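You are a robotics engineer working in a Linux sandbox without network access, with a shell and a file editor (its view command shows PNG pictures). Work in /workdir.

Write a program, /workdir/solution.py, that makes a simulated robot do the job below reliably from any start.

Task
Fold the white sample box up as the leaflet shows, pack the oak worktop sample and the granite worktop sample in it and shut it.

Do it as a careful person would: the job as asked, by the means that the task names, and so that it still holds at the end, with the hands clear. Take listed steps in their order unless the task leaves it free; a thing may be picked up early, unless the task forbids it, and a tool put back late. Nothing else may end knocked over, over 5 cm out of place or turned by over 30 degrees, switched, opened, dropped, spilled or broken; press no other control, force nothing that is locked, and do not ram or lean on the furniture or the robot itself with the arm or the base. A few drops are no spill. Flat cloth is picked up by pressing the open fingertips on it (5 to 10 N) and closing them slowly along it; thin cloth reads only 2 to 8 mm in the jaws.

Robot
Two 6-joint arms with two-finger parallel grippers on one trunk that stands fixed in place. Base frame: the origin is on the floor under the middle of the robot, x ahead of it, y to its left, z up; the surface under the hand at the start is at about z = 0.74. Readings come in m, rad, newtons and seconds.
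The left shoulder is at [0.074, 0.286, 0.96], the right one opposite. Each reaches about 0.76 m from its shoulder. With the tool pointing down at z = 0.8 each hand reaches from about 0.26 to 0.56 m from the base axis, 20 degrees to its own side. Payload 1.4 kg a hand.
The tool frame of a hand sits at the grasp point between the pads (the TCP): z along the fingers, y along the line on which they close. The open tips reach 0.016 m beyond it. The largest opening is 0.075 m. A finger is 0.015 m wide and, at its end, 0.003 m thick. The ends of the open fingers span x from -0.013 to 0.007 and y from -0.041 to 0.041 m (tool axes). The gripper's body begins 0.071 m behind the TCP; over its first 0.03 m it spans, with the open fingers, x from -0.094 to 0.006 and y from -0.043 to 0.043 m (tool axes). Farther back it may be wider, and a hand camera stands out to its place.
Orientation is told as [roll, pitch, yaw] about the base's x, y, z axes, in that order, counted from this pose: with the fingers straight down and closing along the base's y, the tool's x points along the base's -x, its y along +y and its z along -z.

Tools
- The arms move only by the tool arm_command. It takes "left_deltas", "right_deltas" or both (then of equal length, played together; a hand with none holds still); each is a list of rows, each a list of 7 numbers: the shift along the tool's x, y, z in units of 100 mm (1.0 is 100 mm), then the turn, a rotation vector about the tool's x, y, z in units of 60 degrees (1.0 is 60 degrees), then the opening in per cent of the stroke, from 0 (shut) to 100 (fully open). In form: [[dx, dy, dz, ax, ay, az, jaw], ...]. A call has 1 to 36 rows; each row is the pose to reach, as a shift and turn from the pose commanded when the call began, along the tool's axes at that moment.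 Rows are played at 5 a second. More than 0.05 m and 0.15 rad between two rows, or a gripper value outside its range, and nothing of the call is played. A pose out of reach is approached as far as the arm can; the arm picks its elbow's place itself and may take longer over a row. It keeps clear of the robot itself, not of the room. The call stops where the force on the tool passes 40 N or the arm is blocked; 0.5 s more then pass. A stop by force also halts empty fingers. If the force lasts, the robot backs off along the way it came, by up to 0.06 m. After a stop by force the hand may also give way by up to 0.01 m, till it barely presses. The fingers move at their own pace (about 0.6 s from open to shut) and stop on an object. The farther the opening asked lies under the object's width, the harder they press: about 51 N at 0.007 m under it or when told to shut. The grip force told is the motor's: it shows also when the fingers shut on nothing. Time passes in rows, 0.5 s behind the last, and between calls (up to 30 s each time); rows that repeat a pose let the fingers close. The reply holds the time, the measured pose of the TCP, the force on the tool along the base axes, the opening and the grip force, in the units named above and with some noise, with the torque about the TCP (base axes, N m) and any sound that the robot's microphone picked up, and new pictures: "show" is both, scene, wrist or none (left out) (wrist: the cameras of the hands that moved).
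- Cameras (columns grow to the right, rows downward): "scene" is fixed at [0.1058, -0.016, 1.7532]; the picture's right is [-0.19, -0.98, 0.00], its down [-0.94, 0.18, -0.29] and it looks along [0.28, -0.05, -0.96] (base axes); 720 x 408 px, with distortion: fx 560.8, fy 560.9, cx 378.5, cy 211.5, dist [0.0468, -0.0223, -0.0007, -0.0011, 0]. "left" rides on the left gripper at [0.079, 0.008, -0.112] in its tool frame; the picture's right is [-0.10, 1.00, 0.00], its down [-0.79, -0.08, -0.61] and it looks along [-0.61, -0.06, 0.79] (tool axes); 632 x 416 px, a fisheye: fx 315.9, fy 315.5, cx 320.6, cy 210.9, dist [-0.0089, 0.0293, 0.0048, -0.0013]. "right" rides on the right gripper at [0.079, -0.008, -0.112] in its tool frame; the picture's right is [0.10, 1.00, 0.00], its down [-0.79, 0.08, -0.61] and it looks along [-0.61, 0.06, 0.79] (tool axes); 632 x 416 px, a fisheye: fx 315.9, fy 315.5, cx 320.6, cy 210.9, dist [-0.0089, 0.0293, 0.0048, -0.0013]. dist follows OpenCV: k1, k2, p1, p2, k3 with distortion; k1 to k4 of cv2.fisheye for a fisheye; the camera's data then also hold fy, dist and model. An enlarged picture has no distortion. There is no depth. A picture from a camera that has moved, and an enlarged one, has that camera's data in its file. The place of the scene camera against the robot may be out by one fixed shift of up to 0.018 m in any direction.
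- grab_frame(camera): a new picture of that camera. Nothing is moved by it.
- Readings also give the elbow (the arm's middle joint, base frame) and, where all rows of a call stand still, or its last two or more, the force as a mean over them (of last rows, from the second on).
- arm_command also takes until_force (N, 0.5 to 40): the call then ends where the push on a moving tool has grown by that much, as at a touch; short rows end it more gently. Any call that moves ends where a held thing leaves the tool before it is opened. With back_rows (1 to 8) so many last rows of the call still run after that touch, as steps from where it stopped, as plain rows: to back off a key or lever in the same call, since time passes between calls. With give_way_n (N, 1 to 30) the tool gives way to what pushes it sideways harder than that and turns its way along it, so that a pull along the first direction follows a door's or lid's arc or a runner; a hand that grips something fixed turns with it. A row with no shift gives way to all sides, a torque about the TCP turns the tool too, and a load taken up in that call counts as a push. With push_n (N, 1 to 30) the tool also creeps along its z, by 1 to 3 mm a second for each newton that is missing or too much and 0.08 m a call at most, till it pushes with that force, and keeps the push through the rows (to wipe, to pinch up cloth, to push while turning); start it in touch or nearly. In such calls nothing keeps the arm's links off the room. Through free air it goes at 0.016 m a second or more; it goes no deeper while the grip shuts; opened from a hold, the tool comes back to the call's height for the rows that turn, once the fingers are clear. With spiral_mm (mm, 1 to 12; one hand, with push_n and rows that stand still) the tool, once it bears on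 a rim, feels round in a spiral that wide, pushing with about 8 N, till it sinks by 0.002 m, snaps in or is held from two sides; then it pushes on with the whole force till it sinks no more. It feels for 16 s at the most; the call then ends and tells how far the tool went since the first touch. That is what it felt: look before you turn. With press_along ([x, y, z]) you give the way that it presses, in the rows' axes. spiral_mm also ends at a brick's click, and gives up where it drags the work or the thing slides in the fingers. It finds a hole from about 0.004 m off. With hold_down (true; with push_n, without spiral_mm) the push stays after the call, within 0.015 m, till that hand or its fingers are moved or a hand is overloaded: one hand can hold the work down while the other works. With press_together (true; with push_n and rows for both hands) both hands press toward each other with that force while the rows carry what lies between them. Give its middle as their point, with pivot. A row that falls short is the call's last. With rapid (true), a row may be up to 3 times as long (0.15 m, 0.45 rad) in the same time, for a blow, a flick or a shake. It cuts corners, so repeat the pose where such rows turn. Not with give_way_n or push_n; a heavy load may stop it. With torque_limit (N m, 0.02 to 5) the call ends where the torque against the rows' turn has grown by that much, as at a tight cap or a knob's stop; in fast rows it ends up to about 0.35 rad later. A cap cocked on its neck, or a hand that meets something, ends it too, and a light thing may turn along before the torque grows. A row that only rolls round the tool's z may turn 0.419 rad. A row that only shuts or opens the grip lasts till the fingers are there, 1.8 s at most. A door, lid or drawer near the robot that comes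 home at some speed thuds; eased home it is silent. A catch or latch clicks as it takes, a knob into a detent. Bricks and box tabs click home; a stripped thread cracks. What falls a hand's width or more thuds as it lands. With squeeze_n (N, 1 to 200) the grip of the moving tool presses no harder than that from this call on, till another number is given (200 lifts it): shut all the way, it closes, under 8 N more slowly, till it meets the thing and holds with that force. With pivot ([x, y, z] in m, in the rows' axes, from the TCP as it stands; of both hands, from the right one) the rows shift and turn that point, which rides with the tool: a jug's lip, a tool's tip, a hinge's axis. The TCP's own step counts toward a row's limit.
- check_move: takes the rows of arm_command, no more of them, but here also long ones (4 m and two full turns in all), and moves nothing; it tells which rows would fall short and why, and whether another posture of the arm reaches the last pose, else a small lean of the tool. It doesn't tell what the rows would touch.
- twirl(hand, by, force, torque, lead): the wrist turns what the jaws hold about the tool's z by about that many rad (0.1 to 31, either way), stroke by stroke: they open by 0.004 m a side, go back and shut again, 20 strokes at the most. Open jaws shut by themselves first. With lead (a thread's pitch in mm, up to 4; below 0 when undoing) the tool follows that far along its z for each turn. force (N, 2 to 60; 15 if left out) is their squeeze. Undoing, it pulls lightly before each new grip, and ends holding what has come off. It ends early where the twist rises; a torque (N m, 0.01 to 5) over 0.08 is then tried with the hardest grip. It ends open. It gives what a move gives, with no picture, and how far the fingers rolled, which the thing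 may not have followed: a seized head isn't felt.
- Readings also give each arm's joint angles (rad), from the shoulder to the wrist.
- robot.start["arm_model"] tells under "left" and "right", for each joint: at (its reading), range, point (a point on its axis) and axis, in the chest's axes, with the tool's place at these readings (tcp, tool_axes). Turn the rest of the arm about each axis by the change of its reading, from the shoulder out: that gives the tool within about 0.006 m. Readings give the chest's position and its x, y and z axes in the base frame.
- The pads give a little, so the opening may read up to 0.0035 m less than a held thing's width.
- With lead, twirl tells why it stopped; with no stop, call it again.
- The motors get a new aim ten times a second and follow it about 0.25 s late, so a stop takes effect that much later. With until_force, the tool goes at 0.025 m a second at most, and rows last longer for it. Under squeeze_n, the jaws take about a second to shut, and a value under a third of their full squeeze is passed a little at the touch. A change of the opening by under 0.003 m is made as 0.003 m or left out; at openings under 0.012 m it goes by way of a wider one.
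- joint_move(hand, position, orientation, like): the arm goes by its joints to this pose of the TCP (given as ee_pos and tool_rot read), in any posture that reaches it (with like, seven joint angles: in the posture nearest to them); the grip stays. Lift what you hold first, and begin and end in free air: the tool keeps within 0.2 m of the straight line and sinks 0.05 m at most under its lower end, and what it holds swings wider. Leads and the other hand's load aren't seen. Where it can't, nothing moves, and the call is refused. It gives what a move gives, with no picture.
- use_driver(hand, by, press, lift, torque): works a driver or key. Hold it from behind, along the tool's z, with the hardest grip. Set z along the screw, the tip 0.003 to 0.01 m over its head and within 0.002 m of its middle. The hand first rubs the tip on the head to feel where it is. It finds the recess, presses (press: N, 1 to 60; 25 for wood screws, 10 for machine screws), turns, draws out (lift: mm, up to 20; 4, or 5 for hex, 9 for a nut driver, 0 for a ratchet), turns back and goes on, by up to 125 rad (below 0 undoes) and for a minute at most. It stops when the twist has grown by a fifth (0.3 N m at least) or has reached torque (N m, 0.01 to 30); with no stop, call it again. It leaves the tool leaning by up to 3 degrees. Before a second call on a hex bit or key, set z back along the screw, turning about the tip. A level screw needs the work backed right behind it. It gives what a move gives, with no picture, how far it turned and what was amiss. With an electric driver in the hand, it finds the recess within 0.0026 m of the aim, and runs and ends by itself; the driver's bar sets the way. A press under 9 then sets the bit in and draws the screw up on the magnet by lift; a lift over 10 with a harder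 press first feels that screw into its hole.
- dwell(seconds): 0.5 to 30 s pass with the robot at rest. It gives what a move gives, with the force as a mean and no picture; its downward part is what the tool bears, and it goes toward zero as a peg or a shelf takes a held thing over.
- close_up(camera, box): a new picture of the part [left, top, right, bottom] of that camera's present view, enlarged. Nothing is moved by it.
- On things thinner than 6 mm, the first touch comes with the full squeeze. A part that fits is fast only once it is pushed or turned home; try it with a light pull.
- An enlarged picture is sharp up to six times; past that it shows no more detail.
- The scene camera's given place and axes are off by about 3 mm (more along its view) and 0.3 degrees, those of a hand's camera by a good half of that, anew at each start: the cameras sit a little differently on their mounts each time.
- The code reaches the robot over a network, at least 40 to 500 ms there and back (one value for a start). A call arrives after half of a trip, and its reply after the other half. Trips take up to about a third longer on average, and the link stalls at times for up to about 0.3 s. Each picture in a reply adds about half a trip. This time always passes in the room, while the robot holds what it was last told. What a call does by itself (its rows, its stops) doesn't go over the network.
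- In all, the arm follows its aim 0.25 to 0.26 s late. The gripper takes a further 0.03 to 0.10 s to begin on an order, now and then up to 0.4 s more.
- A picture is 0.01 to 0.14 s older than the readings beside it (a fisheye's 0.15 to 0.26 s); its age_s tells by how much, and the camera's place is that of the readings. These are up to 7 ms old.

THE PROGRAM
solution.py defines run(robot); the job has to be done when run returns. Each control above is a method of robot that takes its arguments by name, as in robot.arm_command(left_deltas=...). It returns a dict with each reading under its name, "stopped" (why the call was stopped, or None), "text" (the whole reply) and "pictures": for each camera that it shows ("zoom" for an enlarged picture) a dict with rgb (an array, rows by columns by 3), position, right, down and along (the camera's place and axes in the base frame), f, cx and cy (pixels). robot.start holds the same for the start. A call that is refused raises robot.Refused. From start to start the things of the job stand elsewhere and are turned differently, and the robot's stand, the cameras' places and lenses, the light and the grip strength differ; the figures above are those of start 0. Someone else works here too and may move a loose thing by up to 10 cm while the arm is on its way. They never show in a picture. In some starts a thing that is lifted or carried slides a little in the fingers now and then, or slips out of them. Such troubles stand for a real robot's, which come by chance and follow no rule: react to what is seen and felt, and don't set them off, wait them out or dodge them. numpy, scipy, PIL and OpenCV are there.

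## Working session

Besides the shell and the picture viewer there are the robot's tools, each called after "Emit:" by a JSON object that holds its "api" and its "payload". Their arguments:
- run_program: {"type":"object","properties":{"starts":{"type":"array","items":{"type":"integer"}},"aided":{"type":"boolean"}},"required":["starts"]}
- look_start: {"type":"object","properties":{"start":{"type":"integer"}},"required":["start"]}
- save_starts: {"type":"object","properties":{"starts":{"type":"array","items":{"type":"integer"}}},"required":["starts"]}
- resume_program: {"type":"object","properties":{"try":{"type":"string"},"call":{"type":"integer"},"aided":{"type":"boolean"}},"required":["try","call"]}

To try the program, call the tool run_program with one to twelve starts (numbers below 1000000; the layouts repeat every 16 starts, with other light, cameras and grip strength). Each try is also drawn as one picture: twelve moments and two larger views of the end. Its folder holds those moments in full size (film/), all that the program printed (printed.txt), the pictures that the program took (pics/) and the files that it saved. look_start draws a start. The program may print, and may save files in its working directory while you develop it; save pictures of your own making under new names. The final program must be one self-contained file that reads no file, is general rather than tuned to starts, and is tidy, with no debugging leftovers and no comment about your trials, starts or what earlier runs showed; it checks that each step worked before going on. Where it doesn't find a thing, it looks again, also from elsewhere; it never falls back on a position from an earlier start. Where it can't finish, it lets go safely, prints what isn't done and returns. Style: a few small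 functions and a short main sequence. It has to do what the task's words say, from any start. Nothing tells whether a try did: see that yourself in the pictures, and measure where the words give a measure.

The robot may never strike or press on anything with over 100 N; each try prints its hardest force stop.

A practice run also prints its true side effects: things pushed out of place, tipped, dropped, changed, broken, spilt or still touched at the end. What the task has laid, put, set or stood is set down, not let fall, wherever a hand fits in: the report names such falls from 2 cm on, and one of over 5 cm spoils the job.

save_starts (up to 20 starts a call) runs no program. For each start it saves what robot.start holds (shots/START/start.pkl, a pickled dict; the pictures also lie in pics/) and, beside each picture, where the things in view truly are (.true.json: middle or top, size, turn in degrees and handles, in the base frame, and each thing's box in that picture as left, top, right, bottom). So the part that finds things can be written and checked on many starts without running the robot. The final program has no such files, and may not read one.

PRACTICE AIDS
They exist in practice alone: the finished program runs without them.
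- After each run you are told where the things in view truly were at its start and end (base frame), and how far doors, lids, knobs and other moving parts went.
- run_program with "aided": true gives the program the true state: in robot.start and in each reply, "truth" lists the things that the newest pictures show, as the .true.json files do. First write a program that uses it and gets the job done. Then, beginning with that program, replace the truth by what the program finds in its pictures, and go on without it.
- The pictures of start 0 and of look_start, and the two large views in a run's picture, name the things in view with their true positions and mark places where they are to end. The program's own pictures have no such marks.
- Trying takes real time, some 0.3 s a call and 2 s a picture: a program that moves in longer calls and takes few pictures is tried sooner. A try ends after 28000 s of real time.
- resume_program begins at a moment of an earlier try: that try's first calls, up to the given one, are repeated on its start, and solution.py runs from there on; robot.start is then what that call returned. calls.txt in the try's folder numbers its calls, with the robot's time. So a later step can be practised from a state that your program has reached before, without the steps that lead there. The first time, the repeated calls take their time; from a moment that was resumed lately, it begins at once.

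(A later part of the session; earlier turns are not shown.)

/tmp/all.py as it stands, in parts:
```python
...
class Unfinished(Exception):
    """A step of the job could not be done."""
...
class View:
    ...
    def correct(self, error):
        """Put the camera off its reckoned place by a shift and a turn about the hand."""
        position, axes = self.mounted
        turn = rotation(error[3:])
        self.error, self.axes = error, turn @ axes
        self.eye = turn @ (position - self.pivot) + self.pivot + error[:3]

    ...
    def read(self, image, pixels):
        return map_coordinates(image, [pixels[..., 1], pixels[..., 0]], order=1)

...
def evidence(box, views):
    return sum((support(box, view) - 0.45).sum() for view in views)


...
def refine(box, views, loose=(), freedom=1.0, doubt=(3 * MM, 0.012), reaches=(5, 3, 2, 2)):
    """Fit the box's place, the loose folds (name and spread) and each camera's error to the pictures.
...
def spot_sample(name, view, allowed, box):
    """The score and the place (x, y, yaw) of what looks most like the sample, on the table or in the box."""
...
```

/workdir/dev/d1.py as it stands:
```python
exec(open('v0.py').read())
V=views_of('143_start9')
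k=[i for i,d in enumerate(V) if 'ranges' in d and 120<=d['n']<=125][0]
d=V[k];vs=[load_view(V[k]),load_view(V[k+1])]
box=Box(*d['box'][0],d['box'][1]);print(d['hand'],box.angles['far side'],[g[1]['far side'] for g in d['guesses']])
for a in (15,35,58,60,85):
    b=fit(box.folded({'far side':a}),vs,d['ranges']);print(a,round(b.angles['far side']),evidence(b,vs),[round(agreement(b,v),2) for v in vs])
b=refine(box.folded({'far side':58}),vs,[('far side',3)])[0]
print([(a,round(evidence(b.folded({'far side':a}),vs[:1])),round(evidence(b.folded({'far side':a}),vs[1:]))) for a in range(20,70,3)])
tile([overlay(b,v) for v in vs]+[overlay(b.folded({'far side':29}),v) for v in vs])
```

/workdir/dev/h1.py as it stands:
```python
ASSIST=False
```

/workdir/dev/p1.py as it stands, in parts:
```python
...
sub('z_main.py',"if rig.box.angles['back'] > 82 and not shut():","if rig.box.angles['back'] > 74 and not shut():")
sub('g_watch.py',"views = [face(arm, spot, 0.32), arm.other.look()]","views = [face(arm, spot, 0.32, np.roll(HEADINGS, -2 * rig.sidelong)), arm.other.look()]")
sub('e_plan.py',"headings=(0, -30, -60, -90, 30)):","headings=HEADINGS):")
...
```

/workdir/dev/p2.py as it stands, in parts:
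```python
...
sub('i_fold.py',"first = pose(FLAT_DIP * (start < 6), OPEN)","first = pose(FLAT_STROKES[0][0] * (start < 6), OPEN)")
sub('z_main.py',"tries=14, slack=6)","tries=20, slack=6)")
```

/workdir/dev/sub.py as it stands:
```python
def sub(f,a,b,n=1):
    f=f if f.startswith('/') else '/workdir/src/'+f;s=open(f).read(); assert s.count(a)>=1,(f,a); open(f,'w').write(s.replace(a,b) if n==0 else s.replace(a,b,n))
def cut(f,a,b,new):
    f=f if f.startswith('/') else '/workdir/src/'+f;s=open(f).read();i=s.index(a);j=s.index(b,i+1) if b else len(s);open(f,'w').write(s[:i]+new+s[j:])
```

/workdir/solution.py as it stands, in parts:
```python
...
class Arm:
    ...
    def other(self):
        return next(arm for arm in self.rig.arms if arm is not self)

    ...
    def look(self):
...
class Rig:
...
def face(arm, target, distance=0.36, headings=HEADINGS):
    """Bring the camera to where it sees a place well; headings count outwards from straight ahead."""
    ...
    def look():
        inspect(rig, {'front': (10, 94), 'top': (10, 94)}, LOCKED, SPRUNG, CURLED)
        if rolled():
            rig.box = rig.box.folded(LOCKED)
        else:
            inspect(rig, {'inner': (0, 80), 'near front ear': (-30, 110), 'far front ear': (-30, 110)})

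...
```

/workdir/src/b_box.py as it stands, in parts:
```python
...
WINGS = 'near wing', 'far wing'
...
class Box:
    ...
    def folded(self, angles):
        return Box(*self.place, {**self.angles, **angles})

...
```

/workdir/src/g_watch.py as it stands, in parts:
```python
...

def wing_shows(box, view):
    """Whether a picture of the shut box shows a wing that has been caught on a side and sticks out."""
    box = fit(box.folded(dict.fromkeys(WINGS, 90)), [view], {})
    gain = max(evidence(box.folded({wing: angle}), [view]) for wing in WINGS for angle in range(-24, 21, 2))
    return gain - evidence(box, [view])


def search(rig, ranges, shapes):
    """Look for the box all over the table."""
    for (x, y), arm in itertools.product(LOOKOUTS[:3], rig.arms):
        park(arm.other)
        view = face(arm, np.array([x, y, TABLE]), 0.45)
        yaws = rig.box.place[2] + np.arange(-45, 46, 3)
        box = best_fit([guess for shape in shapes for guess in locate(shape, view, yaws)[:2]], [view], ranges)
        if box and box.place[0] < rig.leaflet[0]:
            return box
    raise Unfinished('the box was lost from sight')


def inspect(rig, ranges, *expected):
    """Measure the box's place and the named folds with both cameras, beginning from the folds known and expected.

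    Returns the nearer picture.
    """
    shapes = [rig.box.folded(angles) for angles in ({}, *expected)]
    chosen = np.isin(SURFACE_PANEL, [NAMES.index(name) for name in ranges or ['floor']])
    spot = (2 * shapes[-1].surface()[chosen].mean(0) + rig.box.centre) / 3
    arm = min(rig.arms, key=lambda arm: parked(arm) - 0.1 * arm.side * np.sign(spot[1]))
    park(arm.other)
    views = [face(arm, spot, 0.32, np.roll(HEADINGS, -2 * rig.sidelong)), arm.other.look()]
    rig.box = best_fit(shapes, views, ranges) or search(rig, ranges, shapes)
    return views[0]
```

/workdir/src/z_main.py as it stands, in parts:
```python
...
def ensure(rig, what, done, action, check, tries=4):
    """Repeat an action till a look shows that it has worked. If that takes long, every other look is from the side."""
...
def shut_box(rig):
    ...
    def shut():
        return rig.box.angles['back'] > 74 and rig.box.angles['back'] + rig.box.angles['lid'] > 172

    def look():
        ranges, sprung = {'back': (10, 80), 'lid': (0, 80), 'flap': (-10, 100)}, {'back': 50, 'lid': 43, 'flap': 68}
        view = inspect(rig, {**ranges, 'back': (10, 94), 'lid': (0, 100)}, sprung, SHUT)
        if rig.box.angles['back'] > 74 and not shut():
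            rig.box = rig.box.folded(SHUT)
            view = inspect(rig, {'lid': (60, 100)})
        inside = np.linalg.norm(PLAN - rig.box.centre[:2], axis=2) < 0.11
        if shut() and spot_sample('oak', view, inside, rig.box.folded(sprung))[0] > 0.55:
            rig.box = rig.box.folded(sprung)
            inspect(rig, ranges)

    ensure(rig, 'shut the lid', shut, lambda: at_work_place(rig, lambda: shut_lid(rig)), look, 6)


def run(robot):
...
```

```bash
cd /workdir/dev; cat > /tmp/e.py <<'EOF'
exec(open('sub.py').read())
cut('g_watch.py','def wing_shows(box, view):','def search(rig','''def wing_shows(box, views):
    """Whether pictures of the shut box show a wing that has been caught on a side and sticks out."""
    for view in views:
        view.correct(np.zeros(6))
    box = refine(box.folded(dict.fromkeys(WINGS, 90)), views)[0]
    outside = max(evidence(box.folded({wing: angle}), views) for wing in WINGS for angle in range(-24, 21, 2))
    return outside > evidence(box, views) + 22


''')
sub('g_watch.py','    Returns the nearer picture.','    Returns the pictures, the nearer one first.')
sub('g_watch.py','    return views[0]\n','    return views\n')
sub('z_main.py',"        view = inspect(rig, {**ranges","        views = inspect(rig, {**ranges")
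sub('z_main.py',"            view = inspect(rig, {'lid'","            views = inspect(rig, {'lid'")
sub('z_main.py',"spot_sample('oak', view, inside","spot_sample('oak', views[0], inside")
sub('z_main.py',"""            inspect(rig, ranges)

    ensure(rig, 'shut the lid'""","""            inspect(rig, ranges)
        elif shut() and wing_shows(rig.box, views):
            raise Unfinished('a wing of the lid is left outside')

    ensure(rig, 'shut the lid'""")
EOF
cat sub.py; python /tmp/e.py; grep -n "inspect(" ../src/*.py hooks.py h1.py fake.py d1.py | grep -v "^../src/z_main.py.*lambda"; sed -n 50,66p ../src/g_watch.py; cat dry.sh
```

```text
def sub(f,a,b,n=1):
    f=f if f.startswith('/') else '/workdir/src/'+f;s=open(f).read(); assert s.count(a)>=1,(f,a); open(f,'w').write(s.replace(a,b) if n==0 else s.replace(a,b,n))
def cut(f,a,b,new):
    f=f if f.startswith('/') else '/workdir/src/'+f;s=open(f).read();i=s.index(a);j=s.index(b,i+1) if b else len(s);open(f,'w').write(s[:i]+new+s[j:])
../src/g_watch.py:75:def inspect(rig, ranges, *expected):
../src/k_samples.py:53:    inspect(rig, {})
../src/z_main.py:45:    inspect(rig, {})
../src/z_main.py:146:        inspect(rig, {'front': (10, 94), 'top': (10, 94)}, LOCKED, SPRUNG, CURLED)
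../src/z_main.py:150:            inspect(rig, {'inner': (0, 80), 'near front ear': (-30, 110), 'far front ear': (-30, 110)})
../src/z_main.py:164:    inspect(rig, dict.fromkeys(WINGS, (40, 100)))
../src/z_main.py:196:        views = inspect(rig, {**ranges, 'back': (10, 94), 'lid': (0, 100)}, sprung, SHUT)
../src/z_main.py:199:            views = inspect(rig, {'lid': (60, 100)})
../src/z_main.py:203:            inspect(rig, ranges)
hooks.py:78:def inspect(rig,ranges,*expected):
hooks.py:79:    b=rig.box;view=_inspect(rig,ranges,*expected);A=tangles(TRUTH[0],b.lid_side);now=rig.box.angles
                guess = Box(*box.place, guess.angles)
    return max(fits, key=lambda pair: pair[0])[1] if fits else None


def wing_shows(box, views):
    """Whether pictures of the shut box show a wing that has been caught on a side and sticks out."""
    for view in views:
        view.correct(np.zeros(6))
    box = refine(box.folded(dict.fromkeys(WINGS, 90)), views)[0]
    outside = max(evidence(box.folded({wing: angle}), views) for wing in WINGS for angle in range(-24, 21, 2))
    return outside > evidence(box, views) + 22


def search(rig, ranges, shapes):
    """Look for the box all over the table."""
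    for (x, y), arm in itertools.product(LOOKOUTS[:3], rig.arms):
        park(arm.other)
cd /workdir/dev; (python3 t2.py 'range(0,8)' > /tmp/a.txt &  python3 t2.py 'range(8,16)' > /tmp/b.txt; wait); cat /tmp/a.txt /tmp/b.txt | sed "s/'//g; s/oak>\[0.3[3-7], -*0.0[0-9]\], granite>\[0.4[0-9], -*0.0[0-9]\]//" | cut -c1-260
```

```bash
cd /workdir/dev; sed -n 70,100p hooks.py; cat t2.py; cat h1.py; cat mk.sh
```

```text
    finally:
        d=(rig.box.place-b.place)*[1e3,1e3,1];e=arm.fix*[1e3,1e3,1e3,57,57,57]
        if WATCH or abs(np.r_[d[:2],e[:3]]).max()>3.5 or abs(d[2])>1.2 or not arm.fix.any(): note(' align',stack()[-3],arm.name[0],d,e,err(rig))
_best=best_fit
def best_fit(guesses,views,ranges):
    b=_best(guesses,views,ranges);views[0].rec.update(ranges=ranges,guesses=[(g.place,g.angles) for g in guesses]);AG[0]=b and [f'{agreement(b,v):.2f}' for v in views];return b
AG=[0]
_inspect=inspect
def inspect(rig,ranges,*expected):
    b=rig.box;view=_inspect(rig,ranges,*expected);A=tangles(TRUTH[0],b.lid_side);now=rig.box.angles
    note('see',' '.join(f"{ab(k)}={now[k]:.0f}"+(f"/{A[k]:.0f}" if k in A else '')+('*' if abs(now[k]-A.get(k,now[k]))>4 else '') for k in NAMES if k in ranges or abs(now[k]-A.get(k,now[k]))>4),'moved',(rig.box.place-b.place)*[1e3,1e3,1],err(rig),*(AG[0] or ()))
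    if ASSIST: rig.box=rig.box.folded({k:A[k] for k in A if abs(now[k]-A[k])>5 and k in ranges})
    return view
_sight=sight_samples
def sight_samples(rig,view,names):
    f=_sight(rig,view,names)
    for n in names:
        t=TRUTH[1].get(n+' worktop sample');p=rig.samples.get(n)
        note(n,(p*[1e3,1e3,1] if n in f else 'none'),t and (f"err {(p[:2]-t['centre'][:2])*1e3} {(p[2]-t['yaw']+90)%180-90:.0f}" if n in f else t['centre']))
    return f
_choose=choose
def choose(options,busy=None):
    who=stack()[-3];o=_choose(options,busy)
    if WATCH and who!='face': note(' plan',who,o.arm.name,str(o.choice)[-60:],round(2-o.cost,2))
    return o
def main(rig):
    if rig.box is None: survey(rig);note('survey',err(rig),rig.table_edge,rig.table_sides,rig.leaflet)
    if not rig.samples: find_samples(rig,('oak','granite'))
    fold_box(rig);pack_samples(rig);shut_box(rig);print('done');park(*rig.arms)
def run(robot):
    rig=restore(robot,*FROM) if FROM else Rig(robot);t=time.time()
exec(open('v0.py').read());exec(open('fake.py').read())
from geo import truth
import traceback
EDGE=[.21,.36,.32,.27,.16,.22,.26,.27,.26,.3,.25,.3,.21,.21,.3,.21];FOOT=[.55,.735,.68,.62,.555,.57,.61,.63,.585,.67,.655,.68,.56,.54,.68,.67]
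SIDE=[.55,.71,.72,.55,.64,.5,.55,.59,.61,.55,.55,.62,.56,.6,.7,.55]
V=len(sys.argv)>2;NEXT={};LOW=[]
def align(arm,steady=False): arm.rig.robot.calls+=1
def inspect(rig,ranges,*expected):
    rig.box=NEXT.pop('box',rig.box).folded(NEXT.pop('ang',expected[-1 if 'lid' in ranges and 'flap' in ranges else 0] if expected else {}));shapes=[rig.box]
    chosen = np.isin(SURFACE_PANEL, [NAMES.index(name) for name in ranges or ['floor']])
    spot = (2 * shapes[-1].surface()[chosen].mean(0) + rig.box.centre) / 3
    arm = min(rig.arms, key=lambda arm: parked(arm) - 0.1 * arm.side * np.sign(spot[1]))
    park(arm.other);face(arm,spot,0.32);arm.other.look()
def spot_sample(*a): return 0,0
def sight_samples(rig,view,names):
    for n in names: rig.samples[n]=TS[n].copy()
    return names
_lever=lever
def lever(rig,name):
    _lever(rig,name);a=rig.box.angles[name];NEXT['ang']={name:min(0.6*(stroke_path(CREASES[name.split()[-1]],a)[2][-1][0]-12),78 if 'side' in name else 92) if a>5 else 20}
_slide=slide_box
def slide_box(rig): _slide(rig);NEXT['box']=work_place(rig)
_carry=carry_sample
def carry_sample(rig,name,spots):
    _carry(rig,name,spots);TS[name]=rig.samples[name].copy();LOW.append(f'{name}>{TS[name][:2].round(2).tolist()}')
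    if name=='oak': rig.robot.w=0
_lock=drive_tabs
def drive_tabs(arm,flip): arm.rig.clicked=True;_lock(arm,flip)
_drag=drag_sample
def drag_sample(rig,name): _drag(rig,name);TS[name][:2]=rig.arms[int(TS[name][1]<0)].pose(TIP)[0][:2];LOW.append(f'drag{TS[name].round(2)}')
_db=drag_blank
def drag_blank(rig):
    NEXT['box']=rig.box.shifted([np.sign(work_place(rig).place[0]-rig.box.place[0])*.03,0,0]);LOW.append('dragblank');_db(rig)
_choose=choose
def choose(options,busy=None):
    who=traceback.extract_stack()[-2].name;t=time.time()
    try: o=_choose(options,busy)
    except Setback: LOW.append('NO '+who);raise
    m=2-o.cost
    if V and who!='face': print('  ',who,o.arm.name,str(o.choice)[-70:],round(m,2),round(time.time()-t,1))
    if m<0.8: LOW.append(f'{who}:{m:.1f}')
    return o
_op=Arm.opening
Arm.opening=lambda s:51 if traceback.extract_stack()[-2].name=='carry_sample' else _op(s)
def let_go(rig):
    if sys.exc_info()[1] and not isinstance(sys.exc_info()[1],NoWay): raise
def hold_front(arm,busy): hold(arm, [(0, -74, 52)], 10, -1, (50,), busy, spins=(90, 270))
for n in eval(sys.argv[1]):
    t=time.time();rig=Rig(Fake(n));C,yaw,T=truth(n);LOW.clear()
    rig.box=Box(*C[:2],(np.degrees(yaw)+90)%360-90);rig.table_edge=EDGE[n];rig.leaflet=(FOOT[n],C[1]-.25,C[1]+.25);rig.table_sides={-1:{1:-.624,2:-.596,14:-.624}.get(n,-.69),1:SIDE[n]};rig.bare[:]=(PLAN[...,0]>EDGE[n])
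    TS={k:np.r_[T[k+' worktop sample']['centre'][:2],T[k+' worktop sample']['yaw']] for k in('oak','granite')}
    try: park(*rig.arms);find_samples(rig,('oak','granite'));fold_box(rig);pack_samples(rig);shut_box(rig);park(*rig.arms);r='ok'
    except (Unfinished,Setback) as e: r=str(e)+' '+str([f.name for f in traceback.extract_tb(sys.exc_info()[2])][-7:])
    print(n,r,LOW,rig.robot.calls,rig.robot.rows,round(time.time()-t),flush=True)
ASSIST=False
cat /workdir/src/[a-z]_*.py /workdir/dev/hooks.py /workdir/dev/$1 > /workdir/solution.py
```

```bash
cd /workdir/dev; python - <<'EOF'
exec(open('sub.py').read())
sub('/workdir/dev/t2.py',"face(arm,spot,0.32);arm.other.look()\n","face(arm,spot,0.32);arm.other.look();return [0,0]\ndef wing_shows(*a): return False\n")
EOF
time sh dry.sh; awk 'length>120' ../src/*.py; sh mk.sh h1.py; python -m pyflakes ../solution.py 2>/dev/null | head
```

```text
Traceback (most recent call last):
  File "/workdir/dev/t2.py", line 53, in <module>
    try: park(*rig.arms);find_samples(rig,('oak','granite'));fold_box(rig);pack_samples(rig);shut_box(rig);park(*rig.arms);r='ok'
                                                             ~~~~~~~~^^^^^
  File "/workdir/src/z_main.py", line 171, in fold_box
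    fold_sides(rig)
    ~~~~~~~~~~^^^^^
  File "/workdir/src/z_main.py", line 120, in fold_sides
    for where in sorted(('near', 'far'), key=trouble):
                 ~~~~~~^^^^^^^^^^^^^^^^^^^^^^^^^^^^^^
  File "/workdir/src/z_main.py", line 110, in trouble
    return plan_stroke(rig, f'{where} side', 0).cost - rig.box.angles[f'{where} side']
           ~~~~~~~~~~~^^^^^^^^^^^^^^^^^^^^^^^^^
  File "/workdir/src/i_fold.py", line 53, in plan_stroke
    tried = rig.low_strokes[name] if start < LOW else ()
                                     ^^^^^^^^^^^
TypeError: '<' not supported between instances of 'int' and 'list'
Traceback (most recent call last):
  File "/workdir/dev/t2.py", line 53, in <module>
    try: park(*rig.arms);find_samples(rig,('oak','granite'));fold_box(rig);pack_samples(rig);shut_box(rig);park(*rig.arms);r='ok'
                                                             ~~~~~~~~^^^^^
  File "/workdir/src/z_main.py", line 171, in fold_box
    fold_sides(rig)
    ~~~~~~~~~~^^^^^
  File "/workdir/src/z_main.py", line 120, in fold_sides
    for where in sorted(('near', 'far'), key=trouble):
                 ~~~~~~^^^^^^^^^^^^^^^^^^^^^^^^^^^^^^
  File "/workdir/src/z_main.py", line 110, in trouble
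    return plan_stroke(rig, f'{where} side', 0).cost - rig.box.angles[f'{where} side']
           ~~~~~~~~~~~^^^^^^^^^^^^^^^^^^^^^^^^^
  File "/workdir/src/i_fold.py", line 53, in plan_stroke
    tried = rig.low_strokes[name] if start < LOW else ()
                                     ^^^^^^^^^^^
TypeError: '<' not supported between instances of 'int' and 'list'

real	0m1.091s
user	0m1.790s
sys	0m0.157s
```

```bash
cd /workdir/dev; sed -i 's/\bLOW\b/NOTES_/g' t2.py; grep -n "\bLOW\b" hooks.py h1.py; time sh dry.sh; awk 'length>120' ../src/*.py; sh mk.sh h1.py
```

```text
0 ok [oak>[0.41, 0.38], fold_ear:0.7, oak>[0.33, -0.03], granite>[0.4, -0.03]] 367 4281 14
1 ok [plan_stroke:0.8, granite>[0.45, -0.44], fold_ear:0.7, oak>[0.38, -0.03], granite>[0.45, -0.03]] 351 4020 13
2 ok [oak>[0.41, 0.48], granite>[0.45, -0.44], fold_ear:0.7, ] 369 4200 14
3 ok [oak>[0.41, 0.38], fold_ear:0.7, ] 343 4076 13
4 ok [plan_stroke:0.8, granite>[0.41, -0.46], fold_ear:0.7, oak>[0.33, -0.03], granite>[0.4, -0.03]] 362 4188 14
5 ok [oak>[0.41, 0.38], fold_ear:0.7, ] 342 4089 13
6 ok [oak>[0.41, 0.38], fold_ear:0.7, ] 344 4068 13
7 ok [oak>[0.41, 0.38], granite>[0.41, -0.44], fold_ear:0.7, ] 355 4211 14
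8 ok [plan_stroke:0.1, fold_ear:0.7, ] 340 4066 13
9 ok [NO plan_stroke, oak>[0.41, 0.38], fold_ear:0.7, ] 359 4251 14
10 ok [NO plan_stroke, oak>[0.41, 0.38], fold_ear:0.7, NO plan_stroke, ] 365 4200 14
11 ok [oak>[0.41, 0.38], fold_ear:0.7, ] 364 4210 14
12 ok [oak>[0.41, 0.44], fold_ear:0.7, oak>[0.41, 0.03], granite>[0.34, 0.03]] 356 4152 13
13 ok [NO plan_stroke, granite>[0.45, -0.44], fold_ear:0.7, oak>[0.32, -0.03], granite>[0.39, -0.03]] 365 4284 14
14 ok [granite>[0.41, -0.44], fold_ear:0.7, ] 359 4126 13
15 ok [granite>[0.41, -0.44], fold_ear:0.7, NO plan_carry, drag[ 0.6  0.2 90. ], plan_carry:0.3, ] 348 4083 14
real	1m50.545s
user	3m35.271s
sys	0m2.849s
```

Emit:
{"api": "run_program", "payload": {"starts": [80,81,82,83,87,89,90,91,92,93,94,95], "aided": true}}

```text
start 80: the program ran to its end; ended at 1843 s after 575 calls; force stops 0; side effects: none; picture: runs/165_start80/film.png
truly, at the start (base frame, m): white sample box middle [0.377, -0.12, 0.741], turned 13.0 degrees; oak worktop sample middle [0.419, 0.227, 0.75], turned -45.0 degrees; white sample box inside top [0.376, -0.118, 0.743], turned 13.0 degrees; granite worktop sample middle [0.349, -0.433, 0.75], turned 15.0 degrees; white sample box left lid wing middle [0.233, 0.052, 0.741], turned to 0.0 degrees (shut 90.0, open 0.0); white sample box lid middle [0.332, 0.072, 0.741], turned to 0.0 degrees (shut 90.0, open 0.0); white sample box left back ear middle [0.246, -0.047, 0.741], turned to 0.0 degrees (shut 90.0, open 0.0); white sample box back wall middle [0.354, -0.021, 0.741], turned to -0.0 degrees (shut 90.0, open 0.0); white sample box left front ear middle [0.292, -0.245, 0.741], turned to -0.0 degrees (shut 90.0, open 0.0); white sample box lid flap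 middle [0.311, 0.161, 0.741], turned to 0.0 degrees (shut 90.0, open 0.0); white sample box front wall middle [0.4, -0.219, 0.741], turned to -0.0 degrees (shut 90.0, open 0.0); white sample box wall top middle [0.406, -0.246, 0.741], turned to -0.0 degrees (shut 90.0, open 0.0); white sample box inner wall middle [0.412, -0.272, 0.741], turned to 0.0 degrees (shut 90.0, open 0.0); white sample box left side middle [0.268, -0.145, 0.741], turned to 0.0 degrees (shut 90.0, open 0.0); white sample box right lid wing middle [0.429, 0.098, 0.741], turned to 0.0 degrees (shut 90.0, open 0.0); white sample box right back ear middle [0.462, 0.004, 0.741], turned to 0.0 degrees (shut 90.0, open 0.0)
truly, at the end (base frame, m): white sample box inside top [0.355, -0.037, 0.743], turned 4.0 degrees; white sample box wall top middle [0.36, -0.112, 0.791], turned to 86.8 degrees (shut 90.0, open 0.0); white sample box front wall middle [0.36, -0.115, 0.766], turned to 89.4 degrees (shut 90.0, open 0.0); white sample box inner wall middle [0.36, -0.108, 0.767], turned to 92.3 degrees (shut 90.0, open 0.0); white sample box lid flap middle [0.36, -0.103, 0.764], turned to 84.6 degrees (shut 90.0, open 0.0); white sample box left side middle [0.269, -0.044, 0.766], turned to 90.0 degrees (shut 90.0, open 0.0); white sample box left lid wing middle [0.273, -0.039, 0.768], turned to 88.9 degrees (shut 90.0, open 0.0); white sample box lid middle [0.355, -0.031, 0.787], turned to 95.1 degrees (shut 90.0, open 0.0); white sample box back wall middle [0.351, 0.039, 0.766], turned to 87.6 degrees (shut 90.0, open 0.0); short pine block middle [0.5, 0.68, 0.91], turned -5.0 degrees; white sample box right side middle [0.442, -0.033, 0.766], turned to 89.7 degrees (shut 90.0, open 0.0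)
truly, parts that move: white sample box left lid wing turns from 90 (shut) to 0 (open) degrees: 0 at the start, 0 to 89.4 on the way, 88.9 at the end; white sample box lid turns from 90 (shut) to 0 (open) degrees: 0 at the start, -0.7 to 95.1 on the way, 95.1 at the end; white sample box left back ear turns from 90 (shut) to 0 (open) degrees: 0 at the start, -17 to 158.2 on the way, 89.4 at the end; white sample box back wall turns from 90 (shut) to 0 (open) degrees: -0 at the start, -2.1 to 90.5 on the way, 87.6 at the end; white sample box left front ear turns from 90 (shut) to 0 (open) degrees: -0 at the start, -16.7 to 161 on the way, 89.6 at the end; white sample box lid flap turns from 90 (shut) to 0 (open) degrees: 0 at the start, 0 to 126.9 on the way, 84.6 at the end; white sample box front wall turns from 90 (shut) to 0 (open) degrees: -0 at the start, -0 to 90.6 on the way, 89.4 at the end; white sample box wall top turns from 90 (shut) to 0 (open) degrees: -0 at the start, -0.1 to 97 on the way, 86.8 at the end
[574] done

start 81: the program ran to its end; ended at 1686 s after 518 calls; force stops 0; side effects: none; picture: runs/165_start81/film.png
truly, at the start (base frame, m): white sample box middle [0.524, 0.003, 0.741], turned 29.0 degrees; oak worktop sample middle [0.46, 0.45, 0.75], turned 71.0 degrees; white sample box inside top [0.523, 0.004, 0.743], turned 29.0 degrees; granite worktop sample middle [0.559, -0.318, 0.75], turned 174.0 degrees; white sample box left lid wing middle [0.339, 0.13, 0.741], turned to 0.0 degrees (shut 90.0, open 0.0); white sample box lid flap middle [0.385, 0.256, 0.741], turned to 0.0 degrees (shut 90.0, open 0.0); white sample box lid middle [0.429, 0.176, 0.741], turned to -0.0 degrees (shut 90.0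, open 0.0); white sample box left back ear middle [0.378, 0.038, 0.741], turned to 0.0 degrees (shut 90.0, open 0.0); white sample box back wall middle [0.475, 0.092, 0.741], turned to -0.0 degrees (shut 90.0, open 0.0); white sample box right lid wing middle [0.516, 0.227, 0.741], turned to 0.0 degrees (shut 90.0, open 0.0); white sample box left side middle [0.427, -0.051, 0.741], turned to 0.0 degrees (shut 90.0, open 0.0); white sample box right back ear middle [0.573, 0.144, 0.741], turned to 0.0 degrees (shut 90.0, open 0.0); white sample box right side middle [0.621, 0.056, 0.741], turned to 0.0 degrees (shut 90.0, open 0.0); white sample box left front ear middle [0.476, -0.141, 0.741], turned to -0.0 degrees (shut 90.0, open 0.0)
truly, at the end (base frame, m): white sample box inside top [0.429, -0.031, 0.743], turned 3.0 degrees; white sample box wall top middle [0.433, -0.106, 0.79], turned to 92.8 degrees (shut 90.0, open 0.0); white sample box front wall middle [0.433, -0.109, 0.766], turned to 89.4 degrees (shut 90.0, open 0.0); white sample box inner wall middle [0.433, -0.102, 0.766], turned to 86.3 degrees (shut 90.0, open 0.0); white sample box left side middle [0.343, -0.037, 0.766], turned to 89.7 degrees (shut 90.0, open 0.0); white sample box left lid wing middle [0.347, -0.032, 0.768], turned to 88.8 degrees (shut 90.0, open 0.0); white sample box back wall middle [0.426, 0.045, 0.766], turned to 87.6 degrees (shut 90.0, open 0.0); white sample box lid middle [0.429, -0.025, 0.787], turned to 95.1 degrees (shut 90.0, open 0.0)
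truly, parts that move: white sample box left lid wing turns from 90 (shut) to 0 (open) degrees: 0 at the start, 0 to 90.6 on the way, 88.8 at the end; white sample box lid flap turns from 90 (shut) to 0 (open) degrees: 0 at the start, 0 to 129.2 on the way, 84.6 at the end; white sample box lid turns from 90 (shut) to 0 (open) degrees: -0 at the start, -0.7 to 95.1 on the way, 95.1 at the end; white sample box left back ear turns from 90 (shut) to 0 (open) degrees: 0 at the start, -20.6 to 160.8 on the way, 89.4 at the end; white sample box back wall turns from 90 (shut) to 0 (open) degrees: -0 at the start, -1.1 to 90.5 on the way, 87.6 at the end; white sample box right lid wing turns from 90 (shut) to 0 (open) degrees: 0 at the start, 0 to 90.7 on the way, 89.9 at the end; white sample box left side turns from 90 (shut) to 0 (open) degrees: 0 at the start, 0 to 142.1 on the way, 89.7 at the end; white sample box right back ear turns from 90 (shut) to 0 (open) degrees: 0 at the start, -16.2 to 159.9 on the way, 89.4 at the end
[517] done

start 82: the program ran to its end; ended at 1686 s after 493 calls; force stops 0; side effects: none; picture: runs/165_start82/film.png
truly, at the start (base frame, m): white sample box middle [0.482, 0.075, 0.741], turned 16.0 degrees; oak worktop sample middle [0.487, 0.423, 0.75], turned 6.0 degrees; white sample box inside top [0.482, 0.077, 0.743], turned 16.0 degrees; granite worktop sample middle [0.509, -0.257, 0.75], turned 95.0 degrees; white sample box left lid wing middle [0.329, 0.239, 0.741], turned to 0.0 degrees (shut 90.0, open 0.0); white sample box left back ear middle [0.347, 0.141, 0.741], turned to 0.0 degrees (shut 90.0, open 0.0); white sample box lid middle [0.426, 0.265, 0.741], turned to 0.0 degrees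 (shut 90.0, open 0.0); white sample box back wall middle [0.454, 0.173, 0.741], turned to -0.0 degrees (shut 90.0, open 0.0); white sample box lid flap middle [0.4, 0.352, 0.741], turned to 0.0 degrees (shut 90.0, open 0.0); white sample box left side middle [0.376, 0.044, 0.741], turned to 0.0 degrees (shut 90.0, open 0.0); white sample box right lid wing middle [0.522, 0.296, 0.741], turned to 0.0 degrees (shut 90.0, open 0.0); white sample box right back ear middle [0.56, 0.204, 0.741], turned to 0.0 degrees (shut 90.0, open 0.0); white sample box right side middle [0.589, 0.107, 0.741], turned to 0.0 degrees (shut 90.0, open 0.0); white sample box left front ear middle [0.405, -0.054, 0.741], turned to -0.0 degrees (shut 90.0, open 0.0); white sample box front wall middle [0.511, -0.022, 0.741], turned to -0.0 degrees (shut 90.0, open 0.0); white sample box wall top middle [0.519, -0.048, 0.741], turned to -0.0 degrees (shut 90.0, open 0.0)
truly, at the end (base frame, m): white sample box middle [0.4, -0.046, 0.741], turned 1.0 degrees; oak worktop sample middle [0.361, -0.038, 0.753], turned -90.0 degrees; white sample box inside top [0.4, -0.044, 0.743], turned 1.0 degrees; granite worktop sample middle [0.496, -0.527, 0.75], turned 87.0 degrees; white sample box lid flap middle [0.394, 0.187, 0.873], turned to 54.8 degrees (shut 90.0, open 0.0); white sample box left lid wing middle [0.315, 0.119, 0.829], turned to 91.4 degrees (shut 90.0, open 0.0); white sample box lid middle [0.396, 0.129, 0.812], turned to 0.1 degrees (shut 90.0, open 0.0); white sample box right lid wing middle [0.479, 0.123, 0.829], turned to 88.1 degrees (shut 90.0, open 0.0); white sample box back wall middle [0.398, 0.051, 0.756], turned to 35.5 degrees (shut 90.0, open 0.0); white sample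 box left back ear middle [0.339, 0.027, 0.766], turned to 88.5 degrees (shut 90.0, open 0.0); white sample box front wall middle [0.402, -0.122, 0.766], turned to 89.4 degrees (shut 90.0, open 0.0); white sample box wall top middle [0.402, -0.119, 0.79], turned to 91.3 degrees (shut 90.0, open 0.0); white sample box inner wall middle [0.402, -0.115, 0.766], turned to 87.8 degrees (shut 90.0, open 0.0); white sample box right back ear middle [0.458, 0.031, 0.766], turned to 86.5 degrees (shut 90.0, open 0.0); white sample box left side middle [0.314, -0.048, 0.766], turned to 89.7 degrees (shut 90.0, open 0.0)
truly, parts that move: white sample box left lid wing turns from 90 (shut) to 0 (open) degrees: 0 at the start, 0 to 92.5 on the way, 91.4 at the end; white sample box left back ear turns from 90 (shut) to 0 (open) degrees: 0 at the start, -27 to 160.7 on the way, 88.5 at the end; white sample box lid turns from 90 (shut) to 0 (open) degrees: 0 at the start, -0.5 to 10.9 on the way, 0.1 at the end; white sample box back wall turns from 90 (shut) to 0 (open) degrees: -0 at the start, -1.9 to 90.5 on the way, 35.5 at the end; white sample box lid flap turns from 90 (shut) to 0 (open) degrees: 0 at the start, 0 to 54.8 on the way, 54.8 at the end; white sample box left side turns from 90 (shut) to 0 (open) degrees: 0 at the start, 0 to 143.2 on the way, 89.7 at the end; white sample box right lid wing turns from 90 (shut) to 0 (open) degrees: 0 at the start, 0 to 89.6 on the way, 88.1 at the end; white sample box right back ear turns from 90 (shut) to 0 (open) degrees: 0 at the start, -19.2 to 156.3 on the way, 86.5 at the end
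[493] CRASH

start 83: the program ran to its end; ended at 1636 s after 492 calls; force stops 0; side effects: none; picture: runs/165_start83/film.png
truly, at the start (base frame, m): white sample box middle [0.449, -0.16, 0.741], turned -8.0 degrees; oak worktop sample middle [0.5, 0.295, 0.75], turned 128.0 degrees; white sample box inside top [0.45, -0.159, 0.743], turned -8.0 degrees; granite worktop sample middle [0.479, -0.438, 0.75], turned 162.0 degrees; short pine block middle [0.55, 0.68, 0.91], turned -5.0 degrees; white sample box inner wall middle [0.426, -0.315, 0.741], turned to 0.0 degrees (shut 90.0, open 0.0); white sample box left front ear middle [0.325, -0.245, 0.741], turned to -0.0 degrees (shut 90.0, open 0.0); white sample box wall top middle [0.431, -0.288, 0.741], turned to -0.0 degrees (shut 90.0, open 0.0); white sample box lid flap middle [0.492, 0.125, 0.741], turned to 0.0 degrees (shut 90.0, open 0.0); white sample box front wall middle [0.435, -0.26, 0.741], turned to -0.0 degrees (shut 90.0, open 0.0); white sample box left lid wing middle [0.379, 0.053, 0.741], turned to 0.0 degrees (shut 90.0, open 0.0)
truly, at the end (base frame, m): white sample box inside top [0.395, -0.034, 0.743], turned 4.0 degrees; white sample box wall top middle [0.4, -0.109, 0.79], turned to 90.7 degrees (shut 90.0, open 0.0); white sample box front wall middle [0.401, -0.112, 0.766], turned to 89.4 degrees (shut 90.0, open 0.0); white sample box inner wall middle [0.4, -0.105, 0.766], turned to 88.5 degrees (shut 90.0, open 0.0); white sample box left side middle [0.308, -0.042, 0.766], turned to 89.7 degrees (shut 90.0, open 0.0); white sample box left lid wing middle [0.312, -0.037, 0.768], turned to 88.9 degrees (shut 90.0, open 0.0); white sample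 box lid middle [0.394, -0.029, 0.787], turned to 95.0 degrees (shut 90.0, open 0.0); white sample box back wall middle [0.389, 0.042, 0.766], turned to 87.6 degrees (shut 90.0, open 0.0); short pine block middle [0.55, 0.68, 0.91], turned -5.0 degrees; white sample box right side middle [0.481, -0.029, 0.766], turned to 89.7 degrees (shut 90.0, open 0.0)
truly, parts that move: white sample box inner wall turns from 90 (shut) to 0 (open) degrees: 0 at the start, 0 to 109.8 on the way, 88.5 at the end; white sample box left front ear turns from 90 (shut) to 0 (open) degrees: -0 at the start, -20.1 to 160.3 on the way, 89.6 at the end; white sample box wall top turns from 90 (shut) to 0 (open) degrees: -0 at the start, -0 to 98.2 on the way, 90.7 at the end; white sample box lid flap turns from 90 (shut) to 0 (open) degrees: 0 at the start, 0 to 126.5 on the way, 84.7 at the end; white sample box front wall turns from 90 (shut) to 0 (open) degrees: -0 at the start, -0 to 90.6 on the way, 89.4 at the end; white sample box left lid wing turns from 90 (shut) to 0 (open) degrees: 0 at the start, 0 to 89.9 on the way, 88.9 at the end; white sample box left side turns from 90 (shut) to 0 (open) degrees: 0 at the start, 0 to 142.2 on the way, 89.7 at the end; white sample box right front ear turns from 90 (shut) to 0 (open) degrees: -0 at the start, -16.4 to 159.9 on the way, 89.6 at the end
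[491] done

start 87: the program ran to its end; ended at 1815 s after 546 calls; force stops 1, the hardest at 40 N; side effects: none; picture: runs/165_start87/film.png
truly, at the start (base frame, m): white sample box middle [0.421, -0.129, 0.741], turned 17.0 degrees; oak worktop sample middle [0.48, 0.339, 0.75], turned 66.0 degrees; white sample box inside top [0.42, -0.128, 0.743], turned 17.0 degrees; granite worktop sample middle [0.406, -0.371, 0.75], turned 137.0 degrees; white sample box lid flap middle [0.336, 0.147, 0.741], turned to 0.0 degrees (shut 90.0, open 0.0); white sample box left front ear middle [0.345, -0.26, 0.741], turned to -0.0 degrees (shut 90.0, open 0.0); white sample box inner wall middle [0.467, -0.279, 0.741], turned to 0.0 degrees (shut 90.0, open 0.0); white sample box wall top middle [0.459, -0.253, 0.741], turned to -0.0 degrees (shut 90.0, open 0.0); short pine block middle [0.55, 0.73, 0.91], turned -5.0 degrees; white sample box front wall middle [0.45, -0.226, 0.741], turned to -0.0 degrees (shut 90.0, open 0.0); white sample box lid middle [0.363, 0.059, 0.741], turned to 0.0 degrees (shut 90.0, open 0.0); white sample box right lid wing middle [0.458, 0.092, 0.741], turned to 0.0 degrees (shut 90.0, open 0.0); white sample box left side middle [0.314, -0.162, 0.741], turned to 0.0 degrees (shut 90.0, open 0.0)
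truly, at the end (base frame, m): white sample box inside top [0.411, -0.029, 0.743], turned 5.0 degrees; white sample box wall top middle [0.417, -0.104, 0.791], turned to 88.7 degrees (shut 90.0, open 0.0); white sample box front wall middle [0.417, -0.108, 0.766], turned to 89.4 degrees (shut 90.0, open 0.0); white sample box inner wall middle [0.416, -0.101, 0.767], turned to 90.5 degrees (shut 90.0, open 0.0); white sample box left side middle [0.325, -0.038, 0.766], turned to 89.7 degrees (shut 90.0, open 0.0); white sample box left lid wing middle [0.328, -0.033, 0.768], turned to 88.7 degrees (shut 90.0, open 0.0); white sample box lid middle [0.41, -0.024, 0.787], turned to 95.1 degrees (shut 90.0, open 0.0); white sample box back wall middle [0.405, 0.046, 0.766], turned to 87.6 degrees (shut 90.0, open 0.0); white sample box right side middle [0.497, -0.024, 0.766], turned to 89.7 degrees (shut 90.0, open 0.0)
truly, parts that move: white sample box lid flap turns from 90 (shut) to 0 (open) degrees: 0 at the start, 0 to 125.8 on the way, 84.6 at the end; white sample box left front ear turns from 90 (shut) to 0 (open) degrees: -0 at the start, -20.5 to 160.2 on the way, 89.6 at the end; white sample box inner wall turns from 90 (shut) to 0 (open) degrees: 0 at the start, 0 to 110 on the way, 90.5 at the end; white sample box wall top turns from 90 (shut) to 0 (open) degrees: -0 at the start, -0 to 98 on the way, 88.7 at the end; white sample box front wall turns from 90 (shut) to 0 (open) degrees: -0 at the start, -0 to 90.5 on the way, 89.4 at the end; white sample box lid turns from 90 (shut) to 0 (open) degrees: 0 at the start, -0.6 to 95.1 on the way, 95.1 at the end; white sample box right lid wing turns from 90 (shut) to 0 (open) degrees: 0 at the start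, 0 to 91 on the way, 87.9 at the end; white sample box left side turns from 90 (shut) to 0 (open) degrees: 0 at the start, 0 to 142.3 on the way, 89.7 at the end
[545] done

start 89: the program ran to its end; ended at 2118 s after 601 calls; force stops 0; side effects: none; picture: runs/165_start89/film.png
truly, at the start (base frame, m): white sample box middle [0.452, -0.148, 0.741], turned -2.0 degrees; oak worktop sample middle [0.483, 0.27, 0.75], turned 48.0 degrees; white sample box inside top [0.452, -0.147, 0.743], turned -2.0 degrees; granite worktop sample middle [0.45, -0.548, 0.75], turned -160.0 degrees; white sample box inner wall middle [0.448, -0.305, 0.741], turned to 0.0 degrees (shut 90.0, open 0.0); white sample box wall top middle [0.448, -0.277, 0.741], turned to -0.0 degrees (shut 90.0, open 0.0); white sample box left front ear middle [0.338, -0.248, 0.741], turned to -0.0 degrees (shut 90.0, open 0.0); white sample box front wall middle [0.449, -0.25, 0.741], turned to -0.0 degrees (shut 90.0, open 0.0); white sample box left side middle [0.341, -0.145, 0.741], turned to 0.0 degrees (shut 90.0, open 0.0); white sample box right front ear middle [0.56, -0.254, 0.741], turned to -0.0 degrees (shut 90.0, open 0.0); white sample box right side middle [0.563, -0.151, 0.741], turned to 0.0 degrees (shut 90.0, open 0.0); white sample box left back ear middle [0.344, -0.045, 0.741], turned to 0.0 degrees (shut 90.0, open 0.0); white sample box lid flap middle [0.46, 0.14, 0.741], turned to 0.0 degrees (shut 90.0, open 0.0); white sample box back wall middle [0.455, -0.047, 0.741], turned to -0.0 degrees (shut 90.0, open 0.0); short pine block middle [0.6, 0.68, 0.91], turned -5.0 degrees; white sample box left lid wing middle [0.357, 0.055,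 0.741], turned to 0.0 degrees (shut 90.0, open 0.0)
truly, at the end (base frame, m): white sample box inside top [0.396, -0.038, 0.743], turned 4.0 degrees; white sample box wall top middle [0.4, -0.113, 0.79], turned to 91.5 degrees (shut 90.0, open 0.0); white sample box front wall middle [0.4, -0.116, 0.766], turned to 89.4 degrees (shut 90.0, open 0.0); white sample box inner wall middle [0.4, -0.109, 0.766], turned to 87.6 degrees (shut 90.0, open 0.0); white sample box lid flap middle [0.4, -0.105, 0.764], turned to 84.6 degrees (shut 90.0, open 0.0); white sample box left side middle [0.309, -0.045, 0.766], turned to 89.7 degrees (shut 90.0, open 0.0); white sample box left lid wing middle [0.314, -0.04, 0.768], turned to 90.8 degrees (shut 90.0, open 0.0); white sample box lid middle [0.395, -0.032, 0.787], turned to 95.0 degrees (shut 90.0, open 0.0); white sample box back wall middle [0.391, 0.038, 0.766], turned to 87.6 degrees (shut 90.0, open 0.0); white sample box right side middle [0.482, -0.034, 0.766], turned to 89.7 degrees (shut 90.0, open 0.0)
truly, parts that move: white sample box inner wall turns from 90 (shut) to 0 (open) degrees: 0 at the start, 0 to 107.9 on the way, 87.6 at the end; white sample box wall top turns from 90 (shut) to 0 (open) degrees: -0 at the start, -0.1 to 97.9 on the way, 91.5 at the end; white sample box left front ear turns from 90 (shut) to 0 (open) degrees: -0 at the start, -25.8 to 160.7 on the way, 89.6 at the end; white sample box front wall turns from 90 (shut) to 0 (open) degrees: -0 at the start, -0 to 90.5 on the way, 89.4 at the end; white sample box left side turns from 90 (shut) to 0 (open) degrees: 0 at the start, 0 to 142.8 on the way, 89.7 at the end; white sample box right front ear turns from 90 (shut)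 to 0 (open) degrees: -0 at the start, -15.9 to 157.3 on the way, 89.6 at the end; white sample box right side turns from 90 (shut) to 0 (open) degrees: 0 at the start, 0 to 141 on the way, 89.7 at the end; white sample box left back ear turns from 90 (shut) to 0 (open) degrees: 0 at the start, -26 to 159.6 on the way, 89.4 at the end
[600] done

start 90: the program ran to its end; ended at 1887 s after 499 calls; force stops 1, the hardest at 40 N; side effects: none; picture: runs/165_start90/film.png
truly, at the start (base frame, m): white sample box middle [0.489, -0.177, 0.741], turned -5.0 degrees; oak worktop sample middle [0.524, 0.298, 0.75], turned -67.0 degrees; white sample box inside top [0.489, -0.175, 0.743], turned -5.0 degrees; granite worktop sample middle [0.505, -0.484, 0.75], turned 158.0 degrees; white sample box left front ear middle [0.369, -0.269, 0.741], turned to -0.0 degrees (shut 90.0, open 0.0); white sample box left side middle [0.378, -0.167, 0.741], turned to 0.0 degrees (shut 90.0, open 0.0); white sample box left back ear middle [0.387, -0.067, 0.741], turned to 0.0 degrees (shut 90.0, open 0.0); white sample box front wall middle [0.48, -0.278, 0.741], turned to -0.0 degrees (shut 90.0, open 0.0); white sample box wall top middle [0.478, -0.306, 0.741], turned to -0.0 degrees (shut 90.0, open 0.0); white sample box inner wall middle [0.475, -0.333, 0.741], turned to 0.0 degrees (shut 90.0, open 0.0); white sample box back wall middle [0.498, -0.076, 0.741], turned to -0.0 degrees (shut 90.0, open 0.0); white sample box left lid wing middle [0.406, 0.031, 0.741], turned to 0.0 degrees (shut 90.0, open 0.0); short pine block middle [0.55, 0.68, 0.91], turned -5.0 degrees; white sample box right front ear middle [0.591, -0.289, 0.741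], turned to -0.0 degrees (shut 90.0, open 0.0); white sample box right side middle [0.6, -0.187, 0.741], turned to 0.0 degrees (shut 90.0, open 0.0); white sample box lid middle [0.506, 0.019, 0.741], turned to 0.0 degrees (shut 90.0, open 0.0)
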